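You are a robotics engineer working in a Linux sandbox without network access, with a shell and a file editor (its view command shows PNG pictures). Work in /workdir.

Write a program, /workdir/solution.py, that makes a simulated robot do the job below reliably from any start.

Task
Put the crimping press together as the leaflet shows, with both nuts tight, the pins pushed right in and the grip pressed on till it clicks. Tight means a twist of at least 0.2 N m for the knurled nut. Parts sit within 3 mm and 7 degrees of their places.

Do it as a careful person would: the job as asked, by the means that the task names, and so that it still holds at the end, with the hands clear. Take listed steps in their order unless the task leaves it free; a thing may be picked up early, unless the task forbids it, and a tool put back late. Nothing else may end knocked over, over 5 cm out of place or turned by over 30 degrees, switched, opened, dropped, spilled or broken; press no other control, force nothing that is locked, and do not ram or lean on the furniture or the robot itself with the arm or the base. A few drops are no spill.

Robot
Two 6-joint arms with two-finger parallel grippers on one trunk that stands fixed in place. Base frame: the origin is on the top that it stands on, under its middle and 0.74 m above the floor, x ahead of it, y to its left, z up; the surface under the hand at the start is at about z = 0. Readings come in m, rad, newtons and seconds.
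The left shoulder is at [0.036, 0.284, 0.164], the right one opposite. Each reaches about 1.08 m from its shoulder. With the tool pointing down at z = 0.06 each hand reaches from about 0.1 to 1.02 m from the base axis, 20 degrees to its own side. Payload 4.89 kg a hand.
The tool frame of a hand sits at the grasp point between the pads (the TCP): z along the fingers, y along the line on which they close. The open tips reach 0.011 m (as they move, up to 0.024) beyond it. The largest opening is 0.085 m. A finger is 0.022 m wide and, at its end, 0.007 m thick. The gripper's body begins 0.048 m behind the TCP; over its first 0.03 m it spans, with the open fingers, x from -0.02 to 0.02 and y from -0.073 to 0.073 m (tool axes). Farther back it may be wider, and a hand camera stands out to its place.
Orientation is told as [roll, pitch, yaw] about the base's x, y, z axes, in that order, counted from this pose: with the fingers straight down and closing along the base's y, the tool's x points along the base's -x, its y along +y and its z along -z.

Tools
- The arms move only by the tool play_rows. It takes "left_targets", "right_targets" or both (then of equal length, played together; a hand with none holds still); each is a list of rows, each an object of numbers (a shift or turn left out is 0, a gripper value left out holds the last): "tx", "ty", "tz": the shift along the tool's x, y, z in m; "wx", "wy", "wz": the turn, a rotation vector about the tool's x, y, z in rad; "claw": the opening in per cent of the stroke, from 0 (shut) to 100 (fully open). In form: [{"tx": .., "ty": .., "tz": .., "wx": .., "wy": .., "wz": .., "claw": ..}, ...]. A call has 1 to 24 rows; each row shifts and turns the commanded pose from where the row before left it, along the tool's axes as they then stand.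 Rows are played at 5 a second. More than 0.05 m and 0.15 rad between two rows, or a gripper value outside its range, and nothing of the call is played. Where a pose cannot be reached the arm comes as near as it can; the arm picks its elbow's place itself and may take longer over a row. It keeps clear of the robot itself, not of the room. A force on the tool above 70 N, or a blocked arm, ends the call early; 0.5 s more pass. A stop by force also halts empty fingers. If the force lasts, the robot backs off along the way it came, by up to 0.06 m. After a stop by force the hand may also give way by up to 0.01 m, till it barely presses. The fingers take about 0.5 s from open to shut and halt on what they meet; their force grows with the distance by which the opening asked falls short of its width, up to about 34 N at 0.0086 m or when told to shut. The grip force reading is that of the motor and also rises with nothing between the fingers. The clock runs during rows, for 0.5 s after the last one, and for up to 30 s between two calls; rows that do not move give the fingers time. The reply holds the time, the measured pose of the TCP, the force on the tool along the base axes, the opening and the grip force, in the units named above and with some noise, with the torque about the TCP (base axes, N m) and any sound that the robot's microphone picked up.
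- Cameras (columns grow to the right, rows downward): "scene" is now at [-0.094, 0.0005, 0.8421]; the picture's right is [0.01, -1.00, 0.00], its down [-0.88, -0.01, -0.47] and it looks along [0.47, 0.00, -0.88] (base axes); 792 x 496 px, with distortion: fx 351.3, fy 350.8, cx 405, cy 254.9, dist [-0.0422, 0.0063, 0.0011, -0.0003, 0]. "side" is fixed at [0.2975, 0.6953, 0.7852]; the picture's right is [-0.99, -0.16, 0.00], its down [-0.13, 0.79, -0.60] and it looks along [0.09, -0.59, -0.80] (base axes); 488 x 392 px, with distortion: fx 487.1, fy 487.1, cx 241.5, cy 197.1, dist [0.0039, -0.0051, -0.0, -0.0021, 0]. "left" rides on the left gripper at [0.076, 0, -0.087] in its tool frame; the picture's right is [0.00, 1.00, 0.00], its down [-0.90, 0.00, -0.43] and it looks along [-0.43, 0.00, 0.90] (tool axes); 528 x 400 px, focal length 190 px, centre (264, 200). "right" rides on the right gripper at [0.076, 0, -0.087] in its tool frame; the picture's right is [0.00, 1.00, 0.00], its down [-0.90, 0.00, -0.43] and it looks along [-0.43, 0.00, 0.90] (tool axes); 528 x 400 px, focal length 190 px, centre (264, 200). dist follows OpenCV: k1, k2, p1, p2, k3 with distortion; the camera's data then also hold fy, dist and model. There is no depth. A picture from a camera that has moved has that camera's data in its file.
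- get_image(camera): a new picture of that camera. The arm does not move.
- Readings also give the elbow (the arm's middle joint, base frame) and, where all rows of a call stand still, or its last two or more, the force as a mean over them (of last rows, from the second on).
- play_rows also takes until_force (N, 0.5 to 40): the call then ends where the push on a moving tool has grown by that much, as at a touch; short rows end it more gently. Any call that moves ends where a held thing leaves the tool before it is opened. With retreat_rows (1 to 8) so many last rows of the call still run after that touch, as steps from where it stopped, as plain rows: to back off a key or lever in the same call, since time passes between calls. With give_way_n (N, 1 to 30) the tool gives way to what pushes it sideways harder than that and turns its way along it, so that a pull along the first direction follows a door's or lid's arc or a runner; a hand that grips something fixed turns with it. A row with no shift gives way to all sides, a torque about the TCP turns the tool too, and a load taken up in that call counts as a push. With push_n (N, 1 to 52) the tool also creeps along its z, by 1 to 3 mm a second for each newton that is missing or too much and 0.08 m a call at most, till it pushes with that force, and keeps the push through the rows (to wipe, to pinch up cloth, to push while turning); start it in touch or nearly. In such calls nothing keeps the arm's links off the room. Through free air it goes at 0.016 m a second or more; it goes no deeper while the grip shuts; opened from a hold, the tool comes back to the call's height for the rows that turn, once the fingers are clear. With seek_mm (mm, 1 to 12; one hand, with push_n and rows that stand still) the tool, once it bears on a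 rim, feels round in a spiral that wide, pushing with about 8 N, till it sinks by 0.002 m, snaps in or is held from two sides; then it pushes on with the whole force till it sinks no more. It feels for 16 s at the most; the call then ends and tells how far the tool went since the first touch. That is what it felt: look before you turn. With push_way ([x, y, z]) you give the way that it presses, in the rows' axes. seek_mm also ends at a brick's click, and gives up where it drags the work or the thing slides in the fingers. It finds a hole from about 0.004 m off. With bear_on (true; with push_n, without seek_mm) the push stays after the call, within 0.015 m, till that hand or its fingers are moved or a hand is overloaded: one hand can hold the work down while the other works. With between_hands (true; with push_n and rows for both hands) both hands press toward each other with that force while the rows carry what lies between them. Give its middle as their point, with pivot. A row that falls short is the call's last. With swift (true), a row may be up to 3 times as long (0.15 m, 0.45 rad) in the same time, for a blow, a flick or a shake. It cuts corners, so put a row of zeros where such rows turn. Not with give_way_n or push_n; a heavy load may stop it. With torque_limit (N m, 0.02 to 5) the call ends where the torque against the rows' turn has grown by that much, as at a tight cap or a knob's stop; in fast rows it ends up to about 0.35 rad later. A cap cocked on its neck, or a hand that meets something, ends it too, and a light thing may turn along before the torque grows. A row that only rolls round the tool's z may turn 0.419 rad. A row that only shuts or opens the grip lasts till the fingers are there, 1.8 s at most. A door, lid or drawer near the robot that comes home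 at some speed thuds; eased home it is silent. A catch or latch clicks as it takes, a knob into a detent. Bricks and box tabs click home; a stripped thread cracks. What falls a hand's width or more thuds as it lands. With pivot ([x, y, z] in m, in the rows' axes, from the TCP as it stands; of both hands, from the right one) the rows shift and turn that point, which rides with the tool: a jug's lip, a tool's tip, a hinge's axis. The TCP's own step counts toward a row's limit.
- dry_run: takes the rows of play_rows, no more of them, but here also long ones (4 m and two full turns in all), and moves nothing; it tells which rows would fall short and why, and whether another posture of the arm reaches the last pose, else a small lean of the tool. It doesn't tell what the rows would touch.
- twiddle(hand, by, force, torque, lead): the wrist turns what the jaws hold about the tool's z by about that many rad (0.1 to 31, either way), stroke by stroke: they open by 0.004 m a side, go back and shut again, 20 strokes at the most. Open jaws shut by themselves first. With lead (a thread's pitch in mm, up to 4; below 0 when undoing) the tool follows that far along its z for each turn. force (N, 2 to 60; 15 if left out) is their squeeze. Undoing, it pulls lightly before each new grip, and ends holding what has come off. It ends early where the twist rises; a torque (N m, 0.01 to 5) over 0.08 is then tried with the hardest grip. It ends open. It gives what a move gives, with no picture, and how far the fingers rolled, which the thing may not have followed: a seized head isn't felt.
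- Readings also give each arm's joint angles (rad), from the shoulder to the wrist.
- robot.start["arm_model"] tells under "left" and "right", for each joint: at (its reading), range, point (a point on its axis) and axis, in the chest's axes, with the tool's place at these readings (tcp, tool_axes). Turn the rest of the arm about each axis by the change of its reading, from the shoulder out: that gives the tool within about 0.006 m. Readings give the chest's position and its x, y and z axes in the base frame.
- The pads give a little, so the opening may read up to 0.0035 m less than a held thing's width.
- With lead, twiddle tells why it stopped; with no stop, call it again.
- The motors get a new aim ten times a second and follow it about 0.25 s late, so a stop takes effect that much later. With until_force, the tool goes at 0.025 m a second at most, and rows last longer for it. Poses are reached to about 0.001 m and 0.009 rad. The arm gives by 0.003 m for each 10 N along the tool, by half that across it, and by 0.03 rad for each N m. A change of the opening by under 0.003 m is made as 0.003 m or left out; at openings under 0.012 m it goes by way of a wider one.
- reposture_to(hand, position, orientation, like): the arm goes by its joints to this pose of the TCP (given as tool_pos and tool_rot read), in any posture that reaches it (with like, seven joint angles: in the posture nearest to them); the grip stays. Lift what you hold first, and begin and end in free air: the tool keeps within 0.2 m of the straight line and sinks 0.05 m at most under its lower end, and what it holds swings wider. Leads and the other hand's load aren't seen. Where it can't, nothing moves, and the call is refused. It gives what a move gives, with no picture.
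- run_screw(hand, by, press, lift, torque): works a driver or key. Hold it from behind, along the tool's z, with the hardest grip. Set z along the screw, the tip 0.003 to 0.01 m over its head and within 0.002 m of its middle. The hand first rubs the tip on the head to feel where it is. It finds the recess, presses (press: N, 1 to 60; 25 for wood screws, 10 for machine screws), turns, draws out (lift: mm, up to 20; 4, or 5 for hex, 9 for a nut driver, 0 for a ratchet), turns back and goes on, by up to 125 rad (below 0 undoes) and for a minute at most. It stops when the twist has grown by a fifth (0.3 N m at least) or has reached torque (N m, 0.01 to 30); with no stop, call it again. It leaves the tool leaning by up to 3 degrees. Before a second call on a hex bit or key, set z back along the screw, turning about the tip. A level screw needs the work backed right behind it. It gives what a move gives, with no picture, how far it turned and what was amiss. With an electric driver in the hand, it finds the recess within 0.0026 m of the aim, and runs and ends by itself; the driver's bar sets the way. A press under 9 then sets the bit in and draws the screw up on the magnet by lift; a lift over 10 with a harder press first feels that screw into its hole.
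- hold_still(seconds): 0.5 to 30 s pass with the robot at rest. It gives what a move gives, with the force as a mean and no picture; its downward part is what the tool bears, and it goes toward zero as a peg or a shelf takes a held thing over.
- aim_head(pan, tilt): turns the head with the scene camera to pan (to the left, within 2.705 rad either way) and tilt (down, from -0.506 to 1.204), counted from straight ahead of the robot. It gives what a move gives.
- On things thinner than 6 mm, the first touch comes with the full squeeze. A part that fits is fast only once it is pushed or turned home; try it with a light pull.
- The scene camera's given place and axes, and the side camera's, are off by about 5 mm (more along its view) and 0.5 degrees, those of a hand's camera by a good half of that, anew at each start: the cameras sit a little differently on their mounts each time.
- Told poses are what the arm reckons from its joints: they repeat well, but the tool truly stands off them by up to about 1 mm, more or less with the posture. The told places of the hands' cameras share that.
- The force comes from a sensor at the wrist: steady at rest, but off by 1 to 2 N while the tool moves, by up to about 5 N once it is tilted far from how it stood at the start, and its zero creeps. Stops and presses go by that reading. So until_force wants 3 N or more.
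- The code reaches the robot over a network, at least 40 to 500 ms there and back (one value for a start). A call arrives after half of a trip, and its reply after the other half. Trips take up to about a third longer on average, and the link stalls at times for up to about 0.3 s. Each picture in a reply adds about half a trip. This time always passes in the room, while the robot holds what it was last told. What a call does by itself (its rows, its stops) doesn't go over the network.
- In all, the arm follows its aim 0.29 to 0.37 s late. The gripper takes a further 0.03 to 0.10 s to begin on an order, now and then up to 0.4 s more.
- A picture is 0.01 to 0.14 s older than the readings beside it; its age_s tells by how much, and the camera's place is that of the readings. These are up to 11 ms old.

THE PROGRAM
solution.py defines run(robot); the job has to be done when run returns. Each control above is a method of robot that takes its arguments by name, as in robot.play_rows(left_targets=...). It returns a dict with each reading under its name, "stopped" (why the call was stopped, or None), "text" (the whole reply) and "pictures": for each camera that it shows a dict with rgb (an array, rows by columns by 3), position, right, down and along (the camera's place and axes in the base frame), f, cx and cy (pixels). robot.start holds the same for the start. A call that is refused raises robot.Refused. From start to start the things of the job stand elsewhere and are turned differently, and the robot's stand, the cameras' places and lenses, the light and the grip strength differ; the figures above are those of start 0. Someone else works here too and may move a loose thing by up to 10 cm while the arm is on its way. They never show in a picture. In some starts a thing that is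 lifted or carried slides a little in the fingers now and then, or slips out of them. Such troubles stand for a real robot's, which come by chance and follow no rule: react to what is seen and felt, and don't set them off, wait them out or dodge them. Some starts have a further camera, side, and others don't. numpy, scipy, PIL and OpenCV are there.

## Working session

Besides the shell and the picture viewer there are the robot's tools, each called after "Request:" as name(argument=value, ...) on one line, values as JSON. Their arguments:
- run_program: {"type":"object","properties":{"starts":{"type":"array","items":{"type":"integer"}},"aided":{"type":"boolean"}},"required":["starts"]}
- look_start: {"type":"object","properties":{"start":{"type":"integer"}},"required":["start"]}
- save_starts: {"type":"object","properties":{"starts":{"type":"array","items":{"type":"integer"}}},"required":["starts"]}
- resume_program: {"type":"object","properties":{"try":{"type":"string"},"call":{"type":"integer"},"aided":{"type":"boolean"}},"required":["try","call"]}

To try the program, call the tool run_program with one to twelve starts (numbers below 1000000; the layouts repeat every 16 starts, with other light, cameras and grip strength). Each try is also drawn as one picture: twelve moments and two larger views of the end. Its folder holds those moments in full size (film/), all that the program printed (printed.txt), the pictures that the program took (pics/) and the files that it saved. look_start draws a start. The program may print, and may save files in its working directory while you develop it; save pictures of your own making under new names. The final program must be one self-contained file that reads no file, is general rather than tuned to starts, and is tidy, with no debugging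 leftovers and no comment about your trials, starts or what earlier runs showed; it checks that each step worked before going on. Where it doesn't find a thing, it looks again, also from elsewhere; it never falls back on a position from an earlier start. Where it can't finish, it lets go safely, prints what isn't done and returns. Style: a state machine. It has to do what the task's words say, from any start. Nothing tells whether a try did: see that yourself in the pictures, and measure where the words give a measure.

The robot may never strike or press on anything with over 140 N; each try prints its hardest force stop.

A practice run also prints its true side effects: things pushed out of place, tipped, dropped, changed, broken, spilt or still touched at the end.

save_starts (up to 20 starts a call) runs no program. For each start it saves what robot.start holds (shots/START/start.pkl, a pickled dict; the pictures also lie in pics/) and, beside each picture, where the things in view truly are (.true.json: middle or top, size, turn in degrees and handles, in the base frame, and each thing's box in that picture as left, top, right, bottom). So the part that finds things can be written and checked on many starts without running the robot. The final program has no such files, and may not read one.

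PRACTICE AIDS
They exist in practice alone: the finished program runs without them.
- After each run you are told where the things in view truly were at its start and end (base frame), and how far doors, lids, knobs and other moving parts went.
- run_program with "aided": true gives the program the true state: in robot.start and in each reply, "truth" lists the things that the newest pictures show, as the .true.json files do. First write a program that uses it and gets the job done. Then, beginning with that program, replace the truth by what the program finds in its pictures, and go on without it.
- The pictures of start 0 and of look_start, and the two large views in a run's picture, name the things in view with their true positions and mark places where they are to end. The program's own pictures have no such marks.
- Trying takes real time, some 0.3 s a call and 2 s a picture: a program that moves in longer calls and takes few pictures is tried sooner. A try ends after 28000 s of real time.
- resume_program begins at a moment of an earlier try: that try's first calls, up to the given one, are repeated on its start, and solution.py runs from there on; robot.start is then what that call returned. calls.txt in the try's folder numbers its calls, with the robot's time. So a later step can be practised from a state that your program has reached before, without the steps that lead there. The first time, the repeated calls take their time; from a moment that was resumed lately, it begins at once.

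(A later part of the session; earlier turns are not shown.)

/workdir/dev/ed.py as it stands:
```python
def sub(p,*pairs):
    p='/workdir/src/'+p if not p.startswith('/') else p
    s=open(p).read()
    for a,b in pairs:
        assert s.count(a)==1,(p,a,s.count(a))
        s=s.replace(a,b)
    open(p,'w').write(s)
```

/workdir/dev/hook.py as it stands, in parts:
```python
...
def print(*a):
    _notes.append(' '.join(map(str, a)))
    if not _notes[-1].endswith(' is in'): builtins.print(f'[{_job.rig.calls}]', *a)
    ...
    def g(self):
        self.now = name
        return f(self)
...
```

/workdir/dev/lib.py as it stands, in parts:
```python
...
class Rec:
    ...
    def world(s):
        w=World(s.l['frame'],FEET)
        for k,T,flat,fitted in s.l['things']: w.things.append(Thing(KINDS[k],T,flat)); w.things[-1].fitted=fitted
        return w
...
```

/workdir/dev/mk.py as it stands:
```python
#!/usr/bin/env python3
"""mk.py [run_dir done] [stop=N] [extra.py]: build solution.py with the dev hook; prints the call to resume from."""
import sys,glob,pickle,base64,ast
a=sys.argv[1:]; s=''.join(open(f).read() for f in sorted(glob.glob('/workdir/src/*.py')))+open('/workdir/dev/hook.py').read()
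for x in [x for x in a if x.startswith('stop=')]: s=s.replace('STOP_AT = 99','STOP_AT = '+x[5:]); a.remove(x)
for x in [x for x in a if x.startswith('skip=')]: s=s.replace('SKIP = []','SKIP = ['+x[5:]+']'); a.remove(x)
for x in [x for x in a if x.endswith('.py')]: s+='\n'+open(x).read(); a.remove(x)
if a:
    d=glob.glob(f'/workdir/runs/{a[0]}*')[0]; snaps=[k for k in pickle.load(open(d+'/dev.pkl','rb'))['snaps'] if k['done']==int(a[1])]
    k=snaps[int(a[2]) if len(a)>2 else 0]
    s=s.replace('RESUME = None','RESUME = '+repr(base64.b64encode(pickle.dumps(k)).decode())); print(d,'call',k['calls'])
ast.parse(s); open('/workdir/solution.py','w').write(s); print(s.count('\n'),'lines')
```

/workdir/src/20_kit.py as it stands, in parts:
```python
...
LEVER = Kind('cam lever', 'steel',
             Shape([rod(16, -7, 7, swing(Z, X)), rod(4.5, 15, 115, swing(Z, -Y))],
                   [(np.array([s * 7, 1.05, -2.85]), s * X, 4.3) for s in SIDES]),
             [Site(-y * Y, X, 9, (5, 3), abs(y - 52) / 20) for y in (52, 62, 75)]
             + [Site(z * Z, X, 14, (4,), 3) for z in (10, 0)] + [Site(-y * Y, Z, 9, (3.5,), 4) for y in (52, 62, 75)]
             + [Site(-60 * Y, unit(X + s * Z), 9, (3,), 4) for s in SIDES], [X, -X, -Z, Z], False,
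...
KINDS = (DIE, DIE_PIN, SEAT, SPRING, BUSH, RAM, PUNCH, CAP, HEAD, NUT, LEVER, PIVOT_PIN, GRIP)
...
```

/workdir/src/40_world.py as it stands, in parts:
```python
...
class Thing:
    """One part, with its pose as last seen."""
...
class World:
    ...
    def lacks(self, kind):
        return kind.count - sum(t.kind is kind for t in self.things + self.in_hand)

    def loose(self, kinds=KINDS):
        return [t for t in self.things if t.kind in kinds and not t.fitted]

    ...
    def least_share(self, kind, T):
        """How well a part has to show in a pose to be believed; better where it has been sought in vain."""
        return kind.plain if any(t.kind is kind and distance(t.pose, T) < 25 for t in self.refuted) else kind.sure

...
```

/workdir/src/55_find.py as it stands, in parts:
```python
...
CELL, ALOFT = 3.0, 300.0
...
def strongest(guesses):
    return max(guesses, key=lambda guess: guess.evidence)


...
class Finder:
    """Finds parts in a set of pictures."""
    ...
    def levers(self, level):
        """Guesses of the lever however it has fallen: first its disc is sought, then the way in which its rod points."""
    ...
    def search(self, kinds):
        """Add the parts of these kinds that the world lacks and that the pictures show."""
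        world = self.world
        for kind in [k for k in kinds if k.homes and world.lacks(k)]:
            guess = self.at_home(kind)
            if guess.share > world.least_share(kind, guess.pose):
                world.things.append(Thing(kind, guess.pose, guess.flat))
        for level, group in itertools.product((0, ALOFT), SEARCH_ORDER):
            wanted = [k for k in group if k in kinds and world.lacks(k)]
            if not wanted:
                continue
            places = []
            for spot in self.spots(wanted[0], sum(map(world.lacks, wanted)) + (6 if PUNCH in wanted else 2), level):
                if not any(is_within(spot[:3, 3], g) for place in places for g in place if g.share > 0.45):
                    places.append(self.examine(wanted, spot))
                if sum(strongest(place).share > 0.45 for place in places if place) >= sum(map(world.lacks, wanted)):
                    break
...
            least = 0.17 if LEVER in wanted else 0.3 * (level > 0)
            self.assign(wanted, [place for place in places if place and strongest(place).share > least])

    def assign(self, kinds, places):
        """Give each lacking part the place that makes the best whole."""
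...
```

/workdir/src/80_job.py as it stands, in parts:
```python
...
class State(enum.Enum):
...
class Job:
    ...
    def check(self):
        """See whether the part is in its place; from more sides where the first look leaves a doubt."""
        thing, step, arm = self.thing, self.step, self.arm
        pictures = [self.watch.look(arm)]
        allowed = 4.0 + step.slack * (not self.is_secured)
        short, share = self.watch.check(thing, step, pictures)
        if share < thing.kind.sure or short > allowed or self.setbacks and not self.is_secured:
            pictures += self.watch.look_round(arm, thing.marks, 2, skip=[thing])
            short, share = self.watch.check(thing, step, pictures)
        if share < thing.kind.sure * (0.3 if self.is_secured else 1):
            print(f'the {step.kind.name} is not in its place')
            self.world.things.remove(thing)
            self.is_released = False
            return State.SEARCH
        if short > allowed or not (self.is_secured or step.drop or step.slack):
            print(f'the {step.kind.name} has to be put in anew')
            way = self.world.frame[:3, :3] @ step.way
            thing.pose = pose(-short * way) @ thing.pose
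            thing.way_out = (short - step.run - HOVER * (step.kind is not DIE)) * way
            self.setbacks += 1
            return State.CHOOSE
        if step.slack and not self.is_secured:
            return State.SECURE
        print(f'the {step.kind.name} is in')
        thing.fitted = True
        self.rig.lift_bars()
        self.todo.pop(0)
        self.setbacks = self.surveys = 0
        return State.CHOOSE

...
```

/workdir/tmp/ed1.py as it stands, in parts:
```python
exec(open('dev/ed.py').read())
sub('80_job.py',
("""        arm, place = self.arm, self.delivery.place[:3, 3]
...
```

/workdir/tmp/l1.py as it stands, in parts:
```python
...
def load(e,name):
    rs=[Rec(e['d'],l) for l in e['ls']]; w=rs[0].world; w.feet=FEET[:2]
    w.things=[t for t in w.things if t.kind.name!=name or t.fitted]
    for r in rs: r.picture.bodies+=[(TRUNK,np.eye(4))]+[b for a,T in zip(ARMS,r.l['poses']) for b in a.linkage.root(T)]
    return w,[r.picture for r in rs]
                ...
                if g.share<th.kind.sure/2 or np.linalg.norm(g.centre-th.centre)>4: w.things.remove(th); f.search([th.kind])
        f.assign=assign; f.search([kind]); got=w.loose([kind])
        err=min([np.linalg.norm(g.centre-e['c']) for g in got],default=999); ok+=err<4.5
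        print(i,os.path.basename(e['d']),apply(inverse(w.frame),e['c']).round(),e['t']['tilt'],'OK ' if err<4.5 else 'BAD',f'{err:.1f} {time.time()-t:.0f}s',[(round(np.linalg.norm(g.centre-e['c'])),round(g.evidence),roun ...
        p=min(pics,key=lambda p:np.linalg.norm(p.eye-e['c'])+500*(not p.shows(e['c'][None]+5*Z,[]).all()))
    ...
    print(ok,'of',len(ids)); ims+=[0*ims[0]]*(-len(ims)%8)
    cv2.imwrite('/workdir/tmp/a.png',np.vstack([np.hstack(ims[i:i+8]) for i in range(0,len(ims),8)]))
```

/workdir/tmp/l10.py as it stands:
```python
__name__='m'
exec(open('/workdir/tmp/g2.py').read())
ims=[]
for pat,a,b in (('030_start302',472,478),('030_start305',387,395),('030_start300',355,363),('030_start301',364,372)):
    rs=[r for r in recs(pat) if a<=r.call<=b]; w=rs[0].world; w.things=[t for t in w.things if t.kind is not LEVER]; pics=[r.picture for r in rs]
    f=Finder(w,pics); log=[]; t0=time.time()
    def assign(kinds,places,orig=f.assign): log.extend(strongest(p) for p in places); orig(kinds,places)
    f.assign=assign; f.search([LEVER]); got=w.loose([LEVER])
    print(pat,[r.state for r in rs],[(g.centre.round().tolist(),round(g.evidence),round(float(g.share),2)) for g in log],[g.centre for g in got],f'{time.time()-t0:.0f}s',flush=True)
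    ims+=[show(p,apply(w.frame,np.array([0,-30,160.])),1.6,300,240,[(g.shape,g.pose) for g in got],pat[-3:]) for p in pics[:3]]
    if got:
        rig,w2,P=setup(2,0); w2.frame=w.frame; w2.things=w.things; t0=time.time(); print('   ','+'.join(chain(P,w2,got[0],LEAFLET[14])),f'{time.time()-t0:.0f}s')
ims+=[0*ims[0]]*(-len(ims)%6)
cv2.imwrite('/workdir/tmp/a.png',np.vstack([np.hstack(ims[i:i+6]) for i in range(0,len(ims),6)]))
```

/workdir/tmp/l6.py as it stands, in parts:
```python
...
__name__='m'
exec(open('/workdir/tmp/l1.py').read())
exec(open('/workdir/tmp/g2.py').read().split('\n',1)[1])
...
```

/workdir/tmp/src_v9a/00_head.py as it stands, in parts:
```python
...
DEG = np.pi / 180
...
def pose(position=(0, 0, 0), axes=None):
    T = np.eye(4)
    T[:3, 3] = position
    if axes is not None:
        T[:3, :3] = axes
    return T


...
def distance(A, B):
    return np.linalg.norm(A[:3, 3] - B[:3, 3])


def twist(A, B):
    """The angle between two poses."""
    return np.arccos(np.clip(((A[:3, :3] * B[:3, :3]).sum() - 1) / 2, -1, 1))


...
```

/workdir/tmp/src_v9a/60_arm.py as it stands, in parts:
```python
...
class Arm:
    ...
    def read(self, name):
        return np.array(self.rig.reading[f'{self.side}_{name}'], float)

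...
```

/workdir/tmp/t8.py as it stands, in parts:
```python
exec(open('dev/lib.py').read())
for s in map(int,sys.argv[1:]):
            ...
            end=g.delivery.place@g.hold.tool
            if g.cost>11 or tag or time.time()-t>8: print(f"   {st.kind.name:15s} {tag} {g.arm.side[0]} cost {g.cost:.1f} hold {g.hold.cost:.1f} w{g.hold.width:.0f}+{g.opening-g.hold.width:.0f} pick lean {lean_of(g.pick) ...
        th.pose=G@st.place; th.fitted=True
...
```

View /workdir/tmp/a.png

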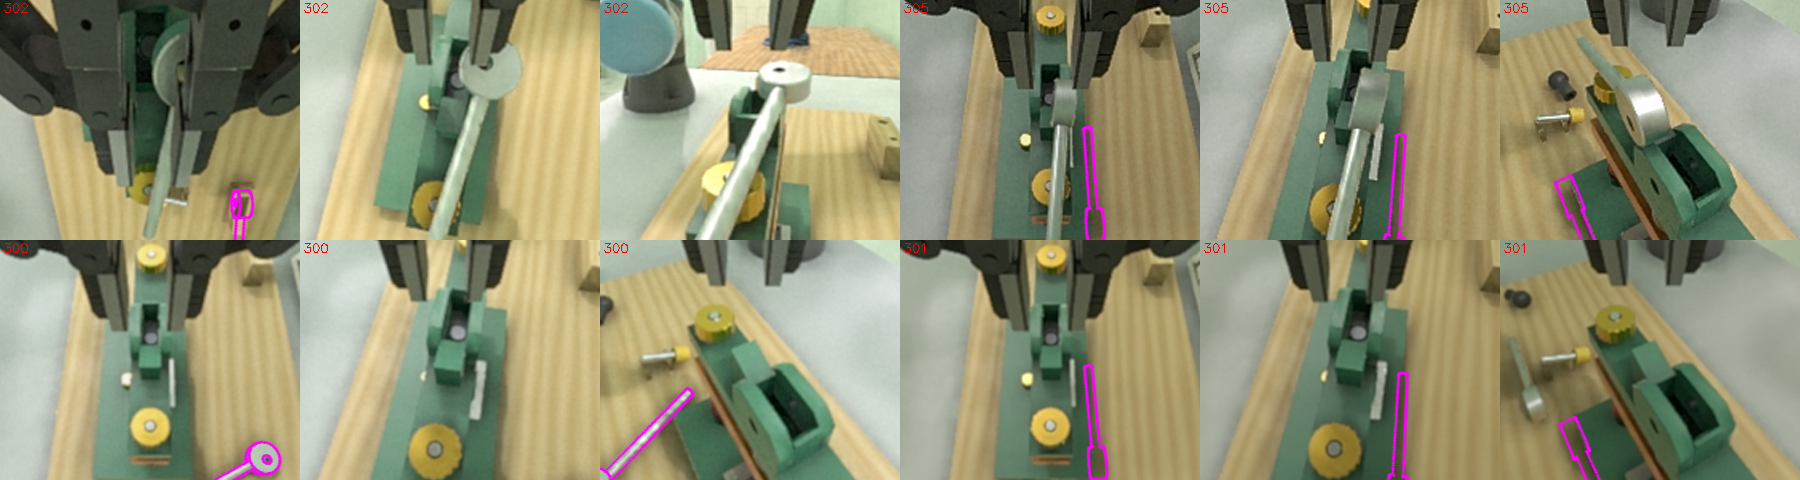

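```bash
cd /workdir && python3 - <<'EOF'
s=open('tmp/l10.py').read()
s=s.replace("f.assign=assign; f.search([LEVER]); got=w.loose([LEVER])","log=list(f.levers(ALOFT)); g=strongest(log); w.things+=[Thing(LEVER,g.pose,False)]*int(g.share>0.15); got=w.loose([LEVER])")
s=s.replace("pics=[r.picture for r in rs]","pics=[r.picture for r in rs][::-1]")
open('tmp/l10.py','w').write(s)
EOF
export OMP_NUM_THREADS=1; python3 tmp/l10.py
```

```text
030_start302 ['check', 'check', 'check'] [([319.0, 17.0, 154.0], 2, 0.0), ([331.0, 23.0, 150.0], 17, 0.05), ([315.0, 37.0, 120.0], 3, 0.01), ([317.0, 33.0, 102.0], 10, 0.06), ([312.0, 50.0, 130.0], 2, 0.01), ([314.0, -47.0, 149.0], 20, 0.02), ([321.0, -53.0, 164.0], 1, 0.0), ([353.0, -16.0, 92.0], 20, 0.04)] [] 16s
030_start305 ['check', 'check', 'check'] [([343.0, -101.0, 169.0], 75, 0.09), ([328.0, -97.0, 174.0], 98, 0.1), ([321.0, -112.0, 146.0], 32, 0.07), ([295.0, -102.0, 135.0], -22, -0.03), ([325.0, -138.0, 163.0], 389, 0.4), ([309.0, -86.0, 124.0], 10, 0.03), ([304.0, -57.0, 141.0], -8, -0.01), ([312.0, -162.0, 139.0], 46, 0.07)] [array([ 324.52, -137.76,  163.03])] 15s
    l12h3(37>0) 2s
030_start300 ['check', 'check', 'check'] [([339.0, -98.0, 182.0], 32, 0.05), ([339.0, -94.0, 181.0], -3, -0.0), ([311.0, -89.0, 114.0], 20, 0.08), ([298.0, -22.0, 140.0], 18, 0.03), ([332.0, -45.0, 146.0], -6, -0.01), ([300.0, -45.0, 164.0], -27, -0.04), ([330.0, -58.0, 191.0], -40, -0.04), ([313.0, -63.0, 152.0], -30, -0.04)] [] 16s
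030_start301 ['check', 'check', 'check'] [([341.0, -100.0, 171.0], 42, 0.08), ([330.0, -96.0, 186.0], -2, -0.0), ([311.0, -56.0, 107.0], 16, 0.08), ([295.0, -26.0, 136.0], 15, 0.03), ([333.0, -51.0, 147.0], -12, -0.02), ([331.0, -42.0, 134.0], 7, 0.02), ([342.0, -56.0, 170.0], -35, -0.04), ([337.0, -54.0, 178.0], -21, -0.02)] [] 15s
```

View /workdir/tmp/a.png

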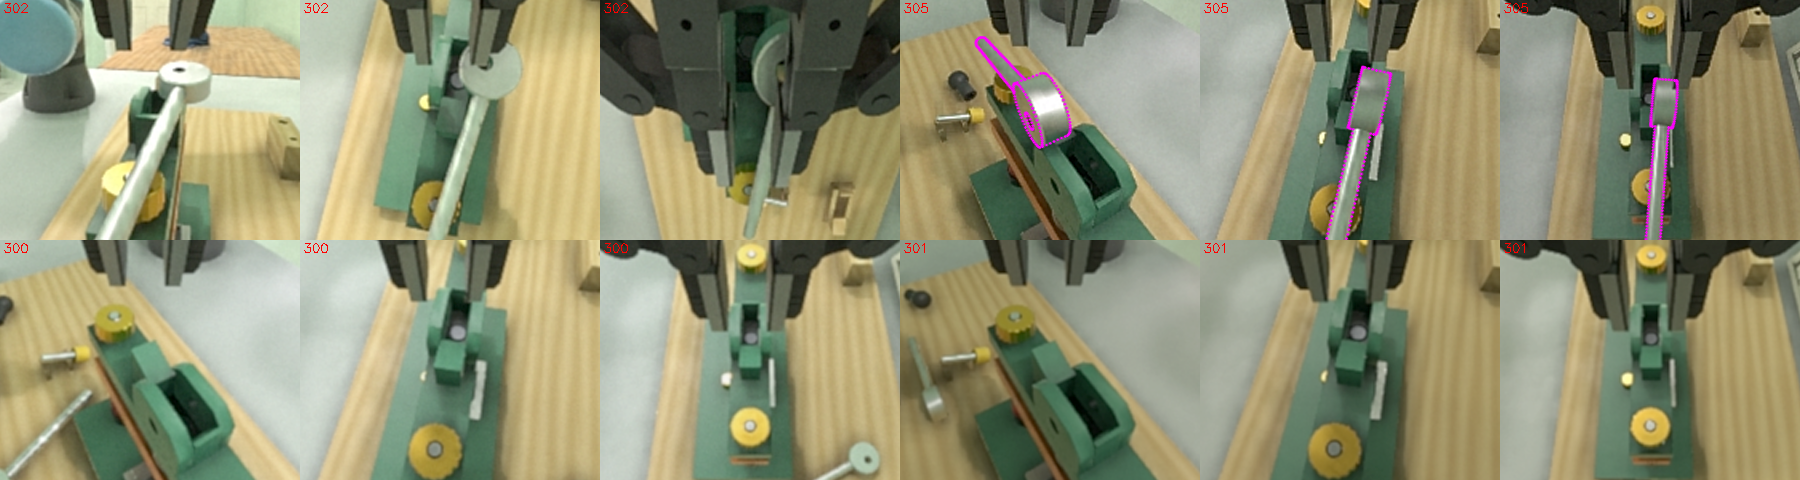

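```bash
cd /workdir && cat > tmp/edit.py <<'EOF'
exec(open('dev/ed.py').read())
sub('55_find.py',
("""            if LEVER in wanted and not any(guess.share > 0.28 for place in places for guess in place):
                places += [[guess] for guess in self.levers(level)]
            least = 0.17 if LEVER in wanted else 0.3 * (level > 0)
            self.assign(wanted, [place for place in places if place and strongest(place).share > least])
""","""            places = [place for place in places if place and (not level or strongest(place).share > 0.3)]
            if LEVER in wanted:
                self.search_lever(level, [guess for guess, in places])
            else:
                self.assign(wanted, places)

    def search_lever(self, level, guesses=()):
        \"\"\"Add the lever where it shows best.  Any long edge looks a little like it, so it has to show well.\"\"\"
        if not any(guess.share > 0.28 for guess in guesses):
            guesses = [*guesses, *self.levers(level)]
        guesses = [guess for guess in guesses if guess.share > self.world.least_share(LEVER, guess.pose) + 0.12]
        if guesses:
            self.assign([LEVER], [[strongest(guesses)]])
"""))
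sub('80_job.py',
("""            self.is_released = False
            return State.SEARCH
""","""            self.is_released = False
            if step.kind is LEVER:
                Finder(self.world, pictures[1:]).search_lever(ALOFT)
            return State.SEARCH if self.world.lacks(step.kind) else State.CHOOSE
"""))
EOF
python3 tmp/edit.py; python3 - <<'EOF'
s=open('/workdir/tmp/l10.py').read()
s=s.replace("log=list(f.levers(ALOFT)); g=strongest(log); w.things+=[Thing(LEVER,g.pose,False)]*int(g.share>0.15); got=w.loose([LEVER])","f.assign=assign; f.search_lever(ALOFT); got=w.loose([LEVER])")
s=s.replace("pics=[r.picture for r in rs][::-1]","pics=[r.picture for r in rs][1:]")
open('/workdir/tmp/l10.py','w').write(s)
EOF
export OMP_NUM_THREADS=1; (python3 tmp/l10.py > tmp/o1.txt 2>&1; python3 tmp/l1.py make "cam lever" 025 029 030 > tmp/o3.txt 2>&1) ; cat tmp/o1.txt; tail -3 tmp/o3.txt
```

```text
030_start302 ['check', 'check', 'check'] [([329.0, -15.0, 165.0], 311, 0.39)] [array([329.15, -15.06, 164.79])] 14s
    Rl25h5(44>45)+l9h3(26>0) 4s
030_start305 ['check', 'check', 'check'] [([324.0, -138.0, 163.0], 289, 0.41)] [] 14s
030_start300 ['check', 'check', 'check'] [] [] 8s
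030_start301 ['check', 'check', 'check'] [] [] 10s
43 030_start311 378 [ 137. -234.   19.] 96
44 030_start311 399 [ -50. -253.   15.] 91
45 030_start311 446 [  9. 289.  21.] 96
```

```bash
cd /workdir && cat > tmp/edit.py <<'EOF'
exec(open('dev/ed.py').read())
sub('55_find.py',
("""            self.assign([LEVER], [[strongest(guesses)]])
""","""            self.world.things.append(Thing(LEVER, strongest(guesses).pose, False))
"""))
EOF
python3 tmp/edit.py; python3 - <<'EOF'
s=open('/workdir/tmp/l1.py').read()
s=s.replace("f.assign=assign; f.search([kind]); got=w.loose([kind])","f.search([kind]); got=w.loose([kind]); ax=[g.pose[2,[0,2]].round(2).tolist() for g in got]").replace("[(round(np.linalg.norm(g.centre-e['c'])),round(g.evidence),round(float(g.share),2)) for g in log]","ax").replace("cv2.imwrite('/workdir/tmp/a.png'","cv2.imwrite(f'/workdir/tmp/a{ids[0]}.png'")
open('/workdir/tmp/l1.py','w').write(s)
EOF
export OMP_NUM_THREADS=1; (timeout 570 python3 tmp/l1.py test "cam lever" $(seq 0 22) > tmp/o1.txt 2>&1 & timeout 570 python3 tmp/l1.py test "cam lever" $(seq 23 45) > tmp/o2.txt 2>&1; wait); cat tmp/o1.txt tmp/o2.txt
```

```text
0 025_start128 [  77. -247.   15.] 91 OK  0.9 16s [[-1.0, 0.0]]
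1 025_start129 [  86. -221.   20.] 96 OK  0.5 5s [[0.0, 0.99]]
2 025_start132 [  73. -151.   25.] 82 OK  1.0 25s [[0.99, 0.1]]
3 025_start132 [-12. 229.  16.] 91 OK  1.7 14s [[1.0, -0.0]]
4 025_start132 [-30. 218.  16.] 91 OK  0.9 17s [[1.0, -0.0]]
5 025_start132 [ -70. -270.   15.] 91 OK  1.1 4s [[1.0, -0.0]]
6 025_start137 [  74. -231.   15.] 91 OK  0.6 5s [[-1.0, 0.0]]
7 025_start137 [ -8. 231.  15.] 91 OK  0.6 4s [[-1.0, 0.0]]
8 025_start137 [ -71. -330.   15.] 91 OK  0.9 9s [[-1.0, 0.0]]
9 025_start137 [-12. 230.  15.] 91 OK  1.0 4s [[-1.0, 0.0]]
10 025_start138 [ 166. -242.   15.] 91 OK  1.0 5s [[1.0, -0.0]]
11 029_start130 [  78. -241.   15.] 91 OK  0.8 5s [[-1.0, 0.0]]
12 029_start130 [143. 254.  59.] 95 OK  1.0 22s [[-1.0, -0.05]]
13 029_start130 [-86. 342.  14.] 90 BAD 999.0 17s []
14 029_start132 [ 114. -231.   47.] 70 OK  1.6 0s [[-0.0, 0.94]]
15 029_start133 [  24. -103.   36.] 110 OK  1.1 22s [[-0.24, 0.91]]
16 029_start137 [  50. -123.   29.] 85 OK  1.0 20s [[-0.03, 0.99]]
17 029_start138 [ 120. -232.   45.] 79 OK  3.1 21s [[-0.76, 0.61]]
18 030_start300 [ 76. -99.  16.] 91 BAD 999.0 22s []
19 030_start300 [142. 156.  60.] 95 OK  0.5 21s [[0.99, -0.06]]
20 030_start300 [ 11. 288.  21.] 96 OK  0.3 4s [[0.0, 1.0]]
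21 030_start300 [ 30. 287.  16.] 91 OK  2.1 17s [[1.0, 0.02]]
22 030_start300 [122. 156.  16.] 91 OK  1.1 3s [[-1.0, 0.0]]
21 of 23
23 030_start300 [124. 255.  16.] 91 OK  1.8 15s [[1.0, 0.02]]
24 030_start300 [127. 255.  16.] 91 OK  1.4 14s [[1.0, 0.02]]
25 030_start300 [124. 153.  16.] 91 OK  1.2 16s [[-1.0, 0.03]]
26 030_start301 [  71. -185.   20.] 96 BAD 999.0 28s []
27 030_start302 [  93. -209.   20.] 96 BAD 6.1 18s [[0.12, 0.98]]
28 030_start303 [ 115. -231.   47.] 70 OK  0.4 0s [[0.0, 0.94]]
29 030_start304 [115. 124.  15.] 91 OK  1.0 3s [[-1.0, 0.0]]
30 030_start304 [144. 253.  59.] 94 OK  1.0 23s [[-1.0, -0.04]]
31 030_start304 [  9. 290.  20.] 96 OK  0.8 19s [[0.0, 1.0]]
32 030_start305 [  92. -310.   20.] 96 OK  0.6 15s [[0.0, 1.0]]
33 030_start306 [ 115. -232.   47.] 70 OK  1.3 0s [[0.0, 0.94]]
34 030_start307 [ 116. -232.   45.] 81 OK  0.7 0s [[0.0, 0.94]]
35 030_start308 [ 140. -233.   20.] 96 OK  1.9 13s [[-0.69, -0.72]]
36 030_start308 [ -50. -250.   15.] 92 OK  2.1 20s [[-1.0, 0.0]]
37 030_start308 [143. 254.  59.] 95 OK  0.4 14s [[-1.0, -0.04]]
38 030_start308 [ 10. 290.  21.] 96 OK  0.7 3s [[0.0, 1.0]]
39 030_start309 [  92. -209.   20.] 96 OK  0.2 5s [[-0.0, 0.99]]
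40 030_start310 [ 148. -257.   15.] 91 OK  2.3 4s [[1.0, -0.0]]
41 030_start310 [143. 154.  59.] 95 OK  1.1 22s [[1.0, -0.05]]
42 030_start310 [  9. 289.  20.] 96 OK  1.0 16s [[0.0, 1.0]]
43 030_start311 [ 137. -234.   19.] 96 OK  3.0 20s [[-0.72, -0.69]]
44 030_start311 [ -50. -253.   15.] 91 OK  1.0 19s [[-1.0, 0.0]]
45 030_start311 [  9. 289.  21.] 96 OK  2.2 18s [[0.0, 0.99]]
21 of 23
```

```bash
cd /workdir && export OMP_NUM_THREADS=1; sed -e 's/if g.cost>11 or tag or time.time()-t>8: //' -e 's/ t {time.time()-t:.1f}//' -e "/total/d" tmp/t8.py > tmp/t8n.py; sed "s#exec(open('dev/lib.py').read())#exec(open('dev/lib.py').read().replace('/workdir/src/','/workdir/tmp/src_v8/'))#" tmp/t8n.py > tmp/t8o.py; (timeout 570 python3 tmp/t8n.py $(seq 0 15) > tmp/o1.txt 2>&1 & timeout 570 python3 tmp/t8o.py $(seq 0 15) > tmp/o2.txt 2>&1; wait); wc -l tmp/o1.txt tmp/o2.txt; diff tmp/o2.txt tmp/o1.txt | cut -c1-170 | head -40
```

```text
  288 tmp/o1.txt
  288 tmp/o2.txt
  576 total
16c16
<    cam lever        r cost 3.8 hold 0.0 w9+11 pick lean 0 yaw 91 | end lean 0 yaw 90 short 0.0 dc 1.2 at [ 436. -198.   44.]
---
>    cam lever        r cost 3.8 hold 0.0 w9+11 pick lean 0 yaw 91 | end lean 0 yaw 90 short 0 dc 1.2 at [ 436. -198.   44.]
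34c34
<    cam lever        r cost 3.7 hold 0.0 w9+11 pick lean 0 yaw 91 | end lean 0 yaw 90 short 0.0 dc 1.2 at [ 436. -297.   45.]
---
>    cam lever        r cost 3.7 hold 0.0 w9+11 pick lean 0 yaw 91 | end lean 0 yaw 90 short 0 dc 1.2 at [ 436. -297.   45.]
52c52
<    cam lever        r cost 3.7 hold 0.0 w9+11 pick lean 0 yaw 91 | end lean 0 yaw 90 short 0.0 dc 1.2 at [ 435. -296.   46.]
---
>    cam lever        r cost 3.7 hold 0.0 w9+11 pick lean 0 yaw 91 | end lean 0 yaw 90 short 0 dc 1.2 at [ 435. -296.   46.]
70c70
<    cam lever        r cost 3.7 hold 0.0 w9+11 pick lean 0 yaw 91 | end lean 0 yaw 90 short 0.0 dc 1.2 at [ 437. -296.   44.]
---
>    cam lever        r cost 3.7 hold 0.0 w9+11 pick lean 0 yaw 91 | end lean 0 yaw 90 short 0 dc 1.2 at [ 437. -296.   44.]
88c88
<    cam lever        r cost 3.5 hold 0.0 w9+11 pick lean 0 yaw 91 | end lean 0 yaw 90 short 0.0 dc 1.2 at [ 386. -297.   44.]
---
>    cam lever        r cost 3.5 hold 0.0 w9+11 pick lean 0 yaw 91 | end lean 0 yaw 90 short 0 dc 1.2 at [ 386. -297.   44.]
106c106
<    cam lever        r cost 3.8 hold 0.0 w9+11 pick lean 0 yaw 91 | end lean 0 yaw 90 short 0.0 dc 1.2 at [ 436. -197.   45.]
---
>    cam lever        r cost 3.8 hold 0.0 w9+11 pick lean 0 yaw 91 | end lean 0 yaw 90 short 0 dc 1.2 at [ 436. -197.   45.]
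124c124
<    cam lever        r cost 3.7 hold 0.0 w9+11 pick lean 0 yaw 90 | end lean 0 yaw 90 short 0.0 dc 1.2 at [ 436. -297.   45.]
---
>    cam lever        r cost 3.7 hold 0.0 w9+11 pick lean 0 yaw 90 | end lean 0 yaw 90 short 0 dc 1.2 at [ 436. -297.   45.]
142c142
<    cam lever        r cost 3.7 hold 0.0 w9+11 pick lean 0 yaw 91 | end lean 0 yaw 90 short 0.0 dc 1.2 at [ 436. -298.   45.]
---
>    cam lever        r cost 3.7 hold 0.0 w9+11 pick lean 0 yaw 91 | end lean 0 yaw 90 short 0 dc 1.2 at [ 436. -298.   45.]
160c160
<    cam lever        r cost 3.7 hold 0.0 w9+11 pick lean 0 yaw 91 | end lean 0 yaw 90 short 0.0 dc 1.2 at [ 437. -296.   45.]
---
>    cam lever        r cost 3.7 hold 0.0 w9+11 pick lean 0 yaw 91 | end lean 0 yaw 90 short 0 dc 1.2 at [ 437. -296.   45.]
178c178
<    cam lever        r cost 3.7 hold 0.0 w9+11 pick lean 0 yaw 91 | end lean 0 yaw 90 short 0.0 dc 1.2 at [ 436. -247.   44.]
---
>    cam lever        r cost 3.7 hold 0.0 w9+11 pick lean 0 yaw 91 | end lean 0 yaw 90 short 0 dc 1.2 at [ 436. -247.   44.]
```

```bash
cd /workdir && diff <(sed 's/short 0.0/short 0/' tmp/o2.txt) <(sed 's/short 0.0/short 0/' tmp/o1.txt) | cut -c1-170; grep -h "== cam lever" runs/02[2-5]*/notes.txt runs/030*/notes.txt | grep "hold 0.0 lean 0->0" | wc -l; cat tmp/t9.py; cat > tmp/l11.py <<'EOF'
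exec(open('/workdir/dev/lib.py').read())
for d in sorted(glob.glob('/workdir/runs/030_start*')+glob.glob('/workdir/runs/02[45]_start*')):
    if not os.path.exists(d+'/dev.pkl'): continue
    ls=[l for l in pickle.load(open(d+'/dev.pkl','rb'))['looks'] if l['state']=='align' and l['target'] is not None or l['state']=='approach']
    ls=[l for l in ls if l['target'] is not None and KINDS[l['target']] is LEVER and l['state']=='approach'][:1]
    for l in ls:
        T=[T for k,T,flat,fitted in l['things'] if KINDS[k] is LEVER][0]; H=l['frame']@LEVER.homes[0]
        print(os.path.basename(d),round(distance(T,H),1),round(twist(T,H)/DEG,1),end=' | ')
EOF
python3 tmp/l11.py
```

```text
39
"""t9.py run_dir...: replay the first survey from a run's saved pictures; print finder errors."""
exec(open('dev/lib.py').read())
def shot_of(f):
    j=json.load(open(f[:-4]+'.json')); d={k:(np.array(v) if isinstance(v,list) else v) for k,v in j.items()}
    d['rgb']=cv2.imread(f)[:,:,::-1].copy(); return d
def tool_of(shot):
    axes=Rotation.from_matrix(np.stack([shot['right'],shot['down'],shot['along']],1)).as_matrix()
    return pose(1000*shot['position'],axes)@inverse(CAMERA)@shift(-0.28,0.48,0)
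def run_pics(d):
    fs=sorted(glob.glob(d+'/pics/*.png'),key=lambda f:int(os.path.basename(f).split('_')[0]))
    return [f for f in fs if not os.path.basename(f).startswith('000') and f.endswith(('left.png','right.png'))]
ARMS=Rig(FakeRobot(8)).arms
def roots(side,T): return [(TRUNK,np.eye(4))]+[b for a in ARMS for b in a.linkage.root(T if a.side==side else a.parking)]
def first_survey(d):
    F=find_base(shot_of(d+'/pics/000_scene.png'))
    mounts={k:Estimate(CAMERA,(3,3,3,.006,.006,.006)) for k in('left','right')}
    want=[(F@pose((x,s*y,z)))[:2,3] for s in SIDES for x,y,z,_,_ in SURVEY]; pics=[]
    for f in run_pics(d)[:14]:
        sh=shot_of(f)
        if min(np.linalg.norm(1000*sh['position'][:2]-w) for w in want)>6: break
        side='left' if 'left' in os.path.basename(f) else 'right'; p=Picture(sh,tool_of(sh),mounts[side],85.,roots(side,tool_of(sh))); p.name=os.path.basename(f)[:-4]; pics.append(p)
    c=f'/workdir/tmp/cal_{os.path.basename(d)}.pkl'
    if not os.path.exists(c): G=calibrate(F,pics); pickle.dump((G,{k:v.pose for k,v in mounts.items()}),open(c,'wb'))
    G,mm=pickle.load(open(c,'rb'))
    for k in mounts: mounts[k].pose=mm[k]
    return G,pics
def report(s,w):
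    out=[]; used=set()
    for n,c,t in truth(s%16):
        cand=[(np.linalg.norm(th.centre-c),i) for i,th in enumerate(w.things) if th.kind.name==n]
        if not cand or min(cand)[0]>12: out.append(f'MISSED {n} {c.round()}'); continue
        e,i=min(cand); th=w.things[i]; used.add(i); tilt=angle(th.pose[:3,2],Z)/DEG
        if len(th.kind.symmetries)>1 and th.kind is not DIE: tilt=min(tilt,180-tilt)
        if e>3.5+(th.kind is LEVER) or (abs(tilt-t['tilt'])>8 and th.kind not in (LEVER,PIVOT_PIN)): out.append(f"{n} e={e:.1f} tilt {tilt:.0f}/{t['tilt']}")
    for i,th in enumerate(w.things):
        if i not in used and th.kind is not GRIP: out.append(f'+{th.kind.name} {th.centre.round()}')
    return '; '.join(out)
if __name__=='__main__':
  for d in sys.argv[1:]:
    s=int(d.split('start')[1]); G,pics=first_survey(d); t=time.time()
    w=World(G,FEET[:2]); f=Finder(w,pics); f.search(KINDS); dt=time.time()-t
    print(os.path.basename(d),s%16,len(pics),'%.0fs'%dt,len(w.things),report(s,w),flush=True)
025_start128 0.6 0.4 | 025_start129 0.9 0.5 | 025_start132 0.9 0.3 | 025_start137 0.8 0.2 | 025_start138 0.2 0.6 | 030_start300 0.7 0.7 | 030_start301 1.0 0.6 | 030_start302 0.4 0.6 | 030_start303 0.5 0.5 | 030_start304 0.1 0.8 | 030_start305 0.6 0.6 | 030_start306 0.9 0.7 | 030_start307 0.8 0.1 | 030_start308 0.7 0.6 | 030_start309 1.1 0.4 | 030_start310 0.7 0.1 | 030_start311 0.7 0.7 | 
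```

```bash
cd /workdir && export OMP_NUM_THREADS=1; (timeout 570 python3 tmp/t9.py runs/028_start21[2-5] > tmp/o1.txt 2>&1 & timeout 570 python3 tmp/t9.py runs/028_start22[0-3] > tmp/o2.txt 2>&1; wait); cat tmp/o1.txt tmp/o2.txt; sed -e 's/^DROP = .*/DROP = {k: 0.1 for k in KINDS}; DROP.update({LEVER: 1.0, PIVOT_PIN: 0.25, GRIP: 0.25})/' -e 's/^SEED = .*/SEED = 7/' dev/e13.py > dev/e14.py; python3 dev/mk.py dev/e14.py; rm -rf tmp/src_v9; cp -r src tmp/src_v9
```

```text
028_start212 4 14 25s 16 MISSED crimping punch [263. 102.  34.]
028_start213 5 14 22s 17 
028_start214 6 14 24s 17 
028_start215 7 14 19s 17 
028_start220 12 14 22s 17 
028_start221 13 14 34s 17 
028_start222 14 14 26s 16 MISSED crimping punch [510. 332.  25.]
028_start223 15 14 27s 17 
2432 lines
```

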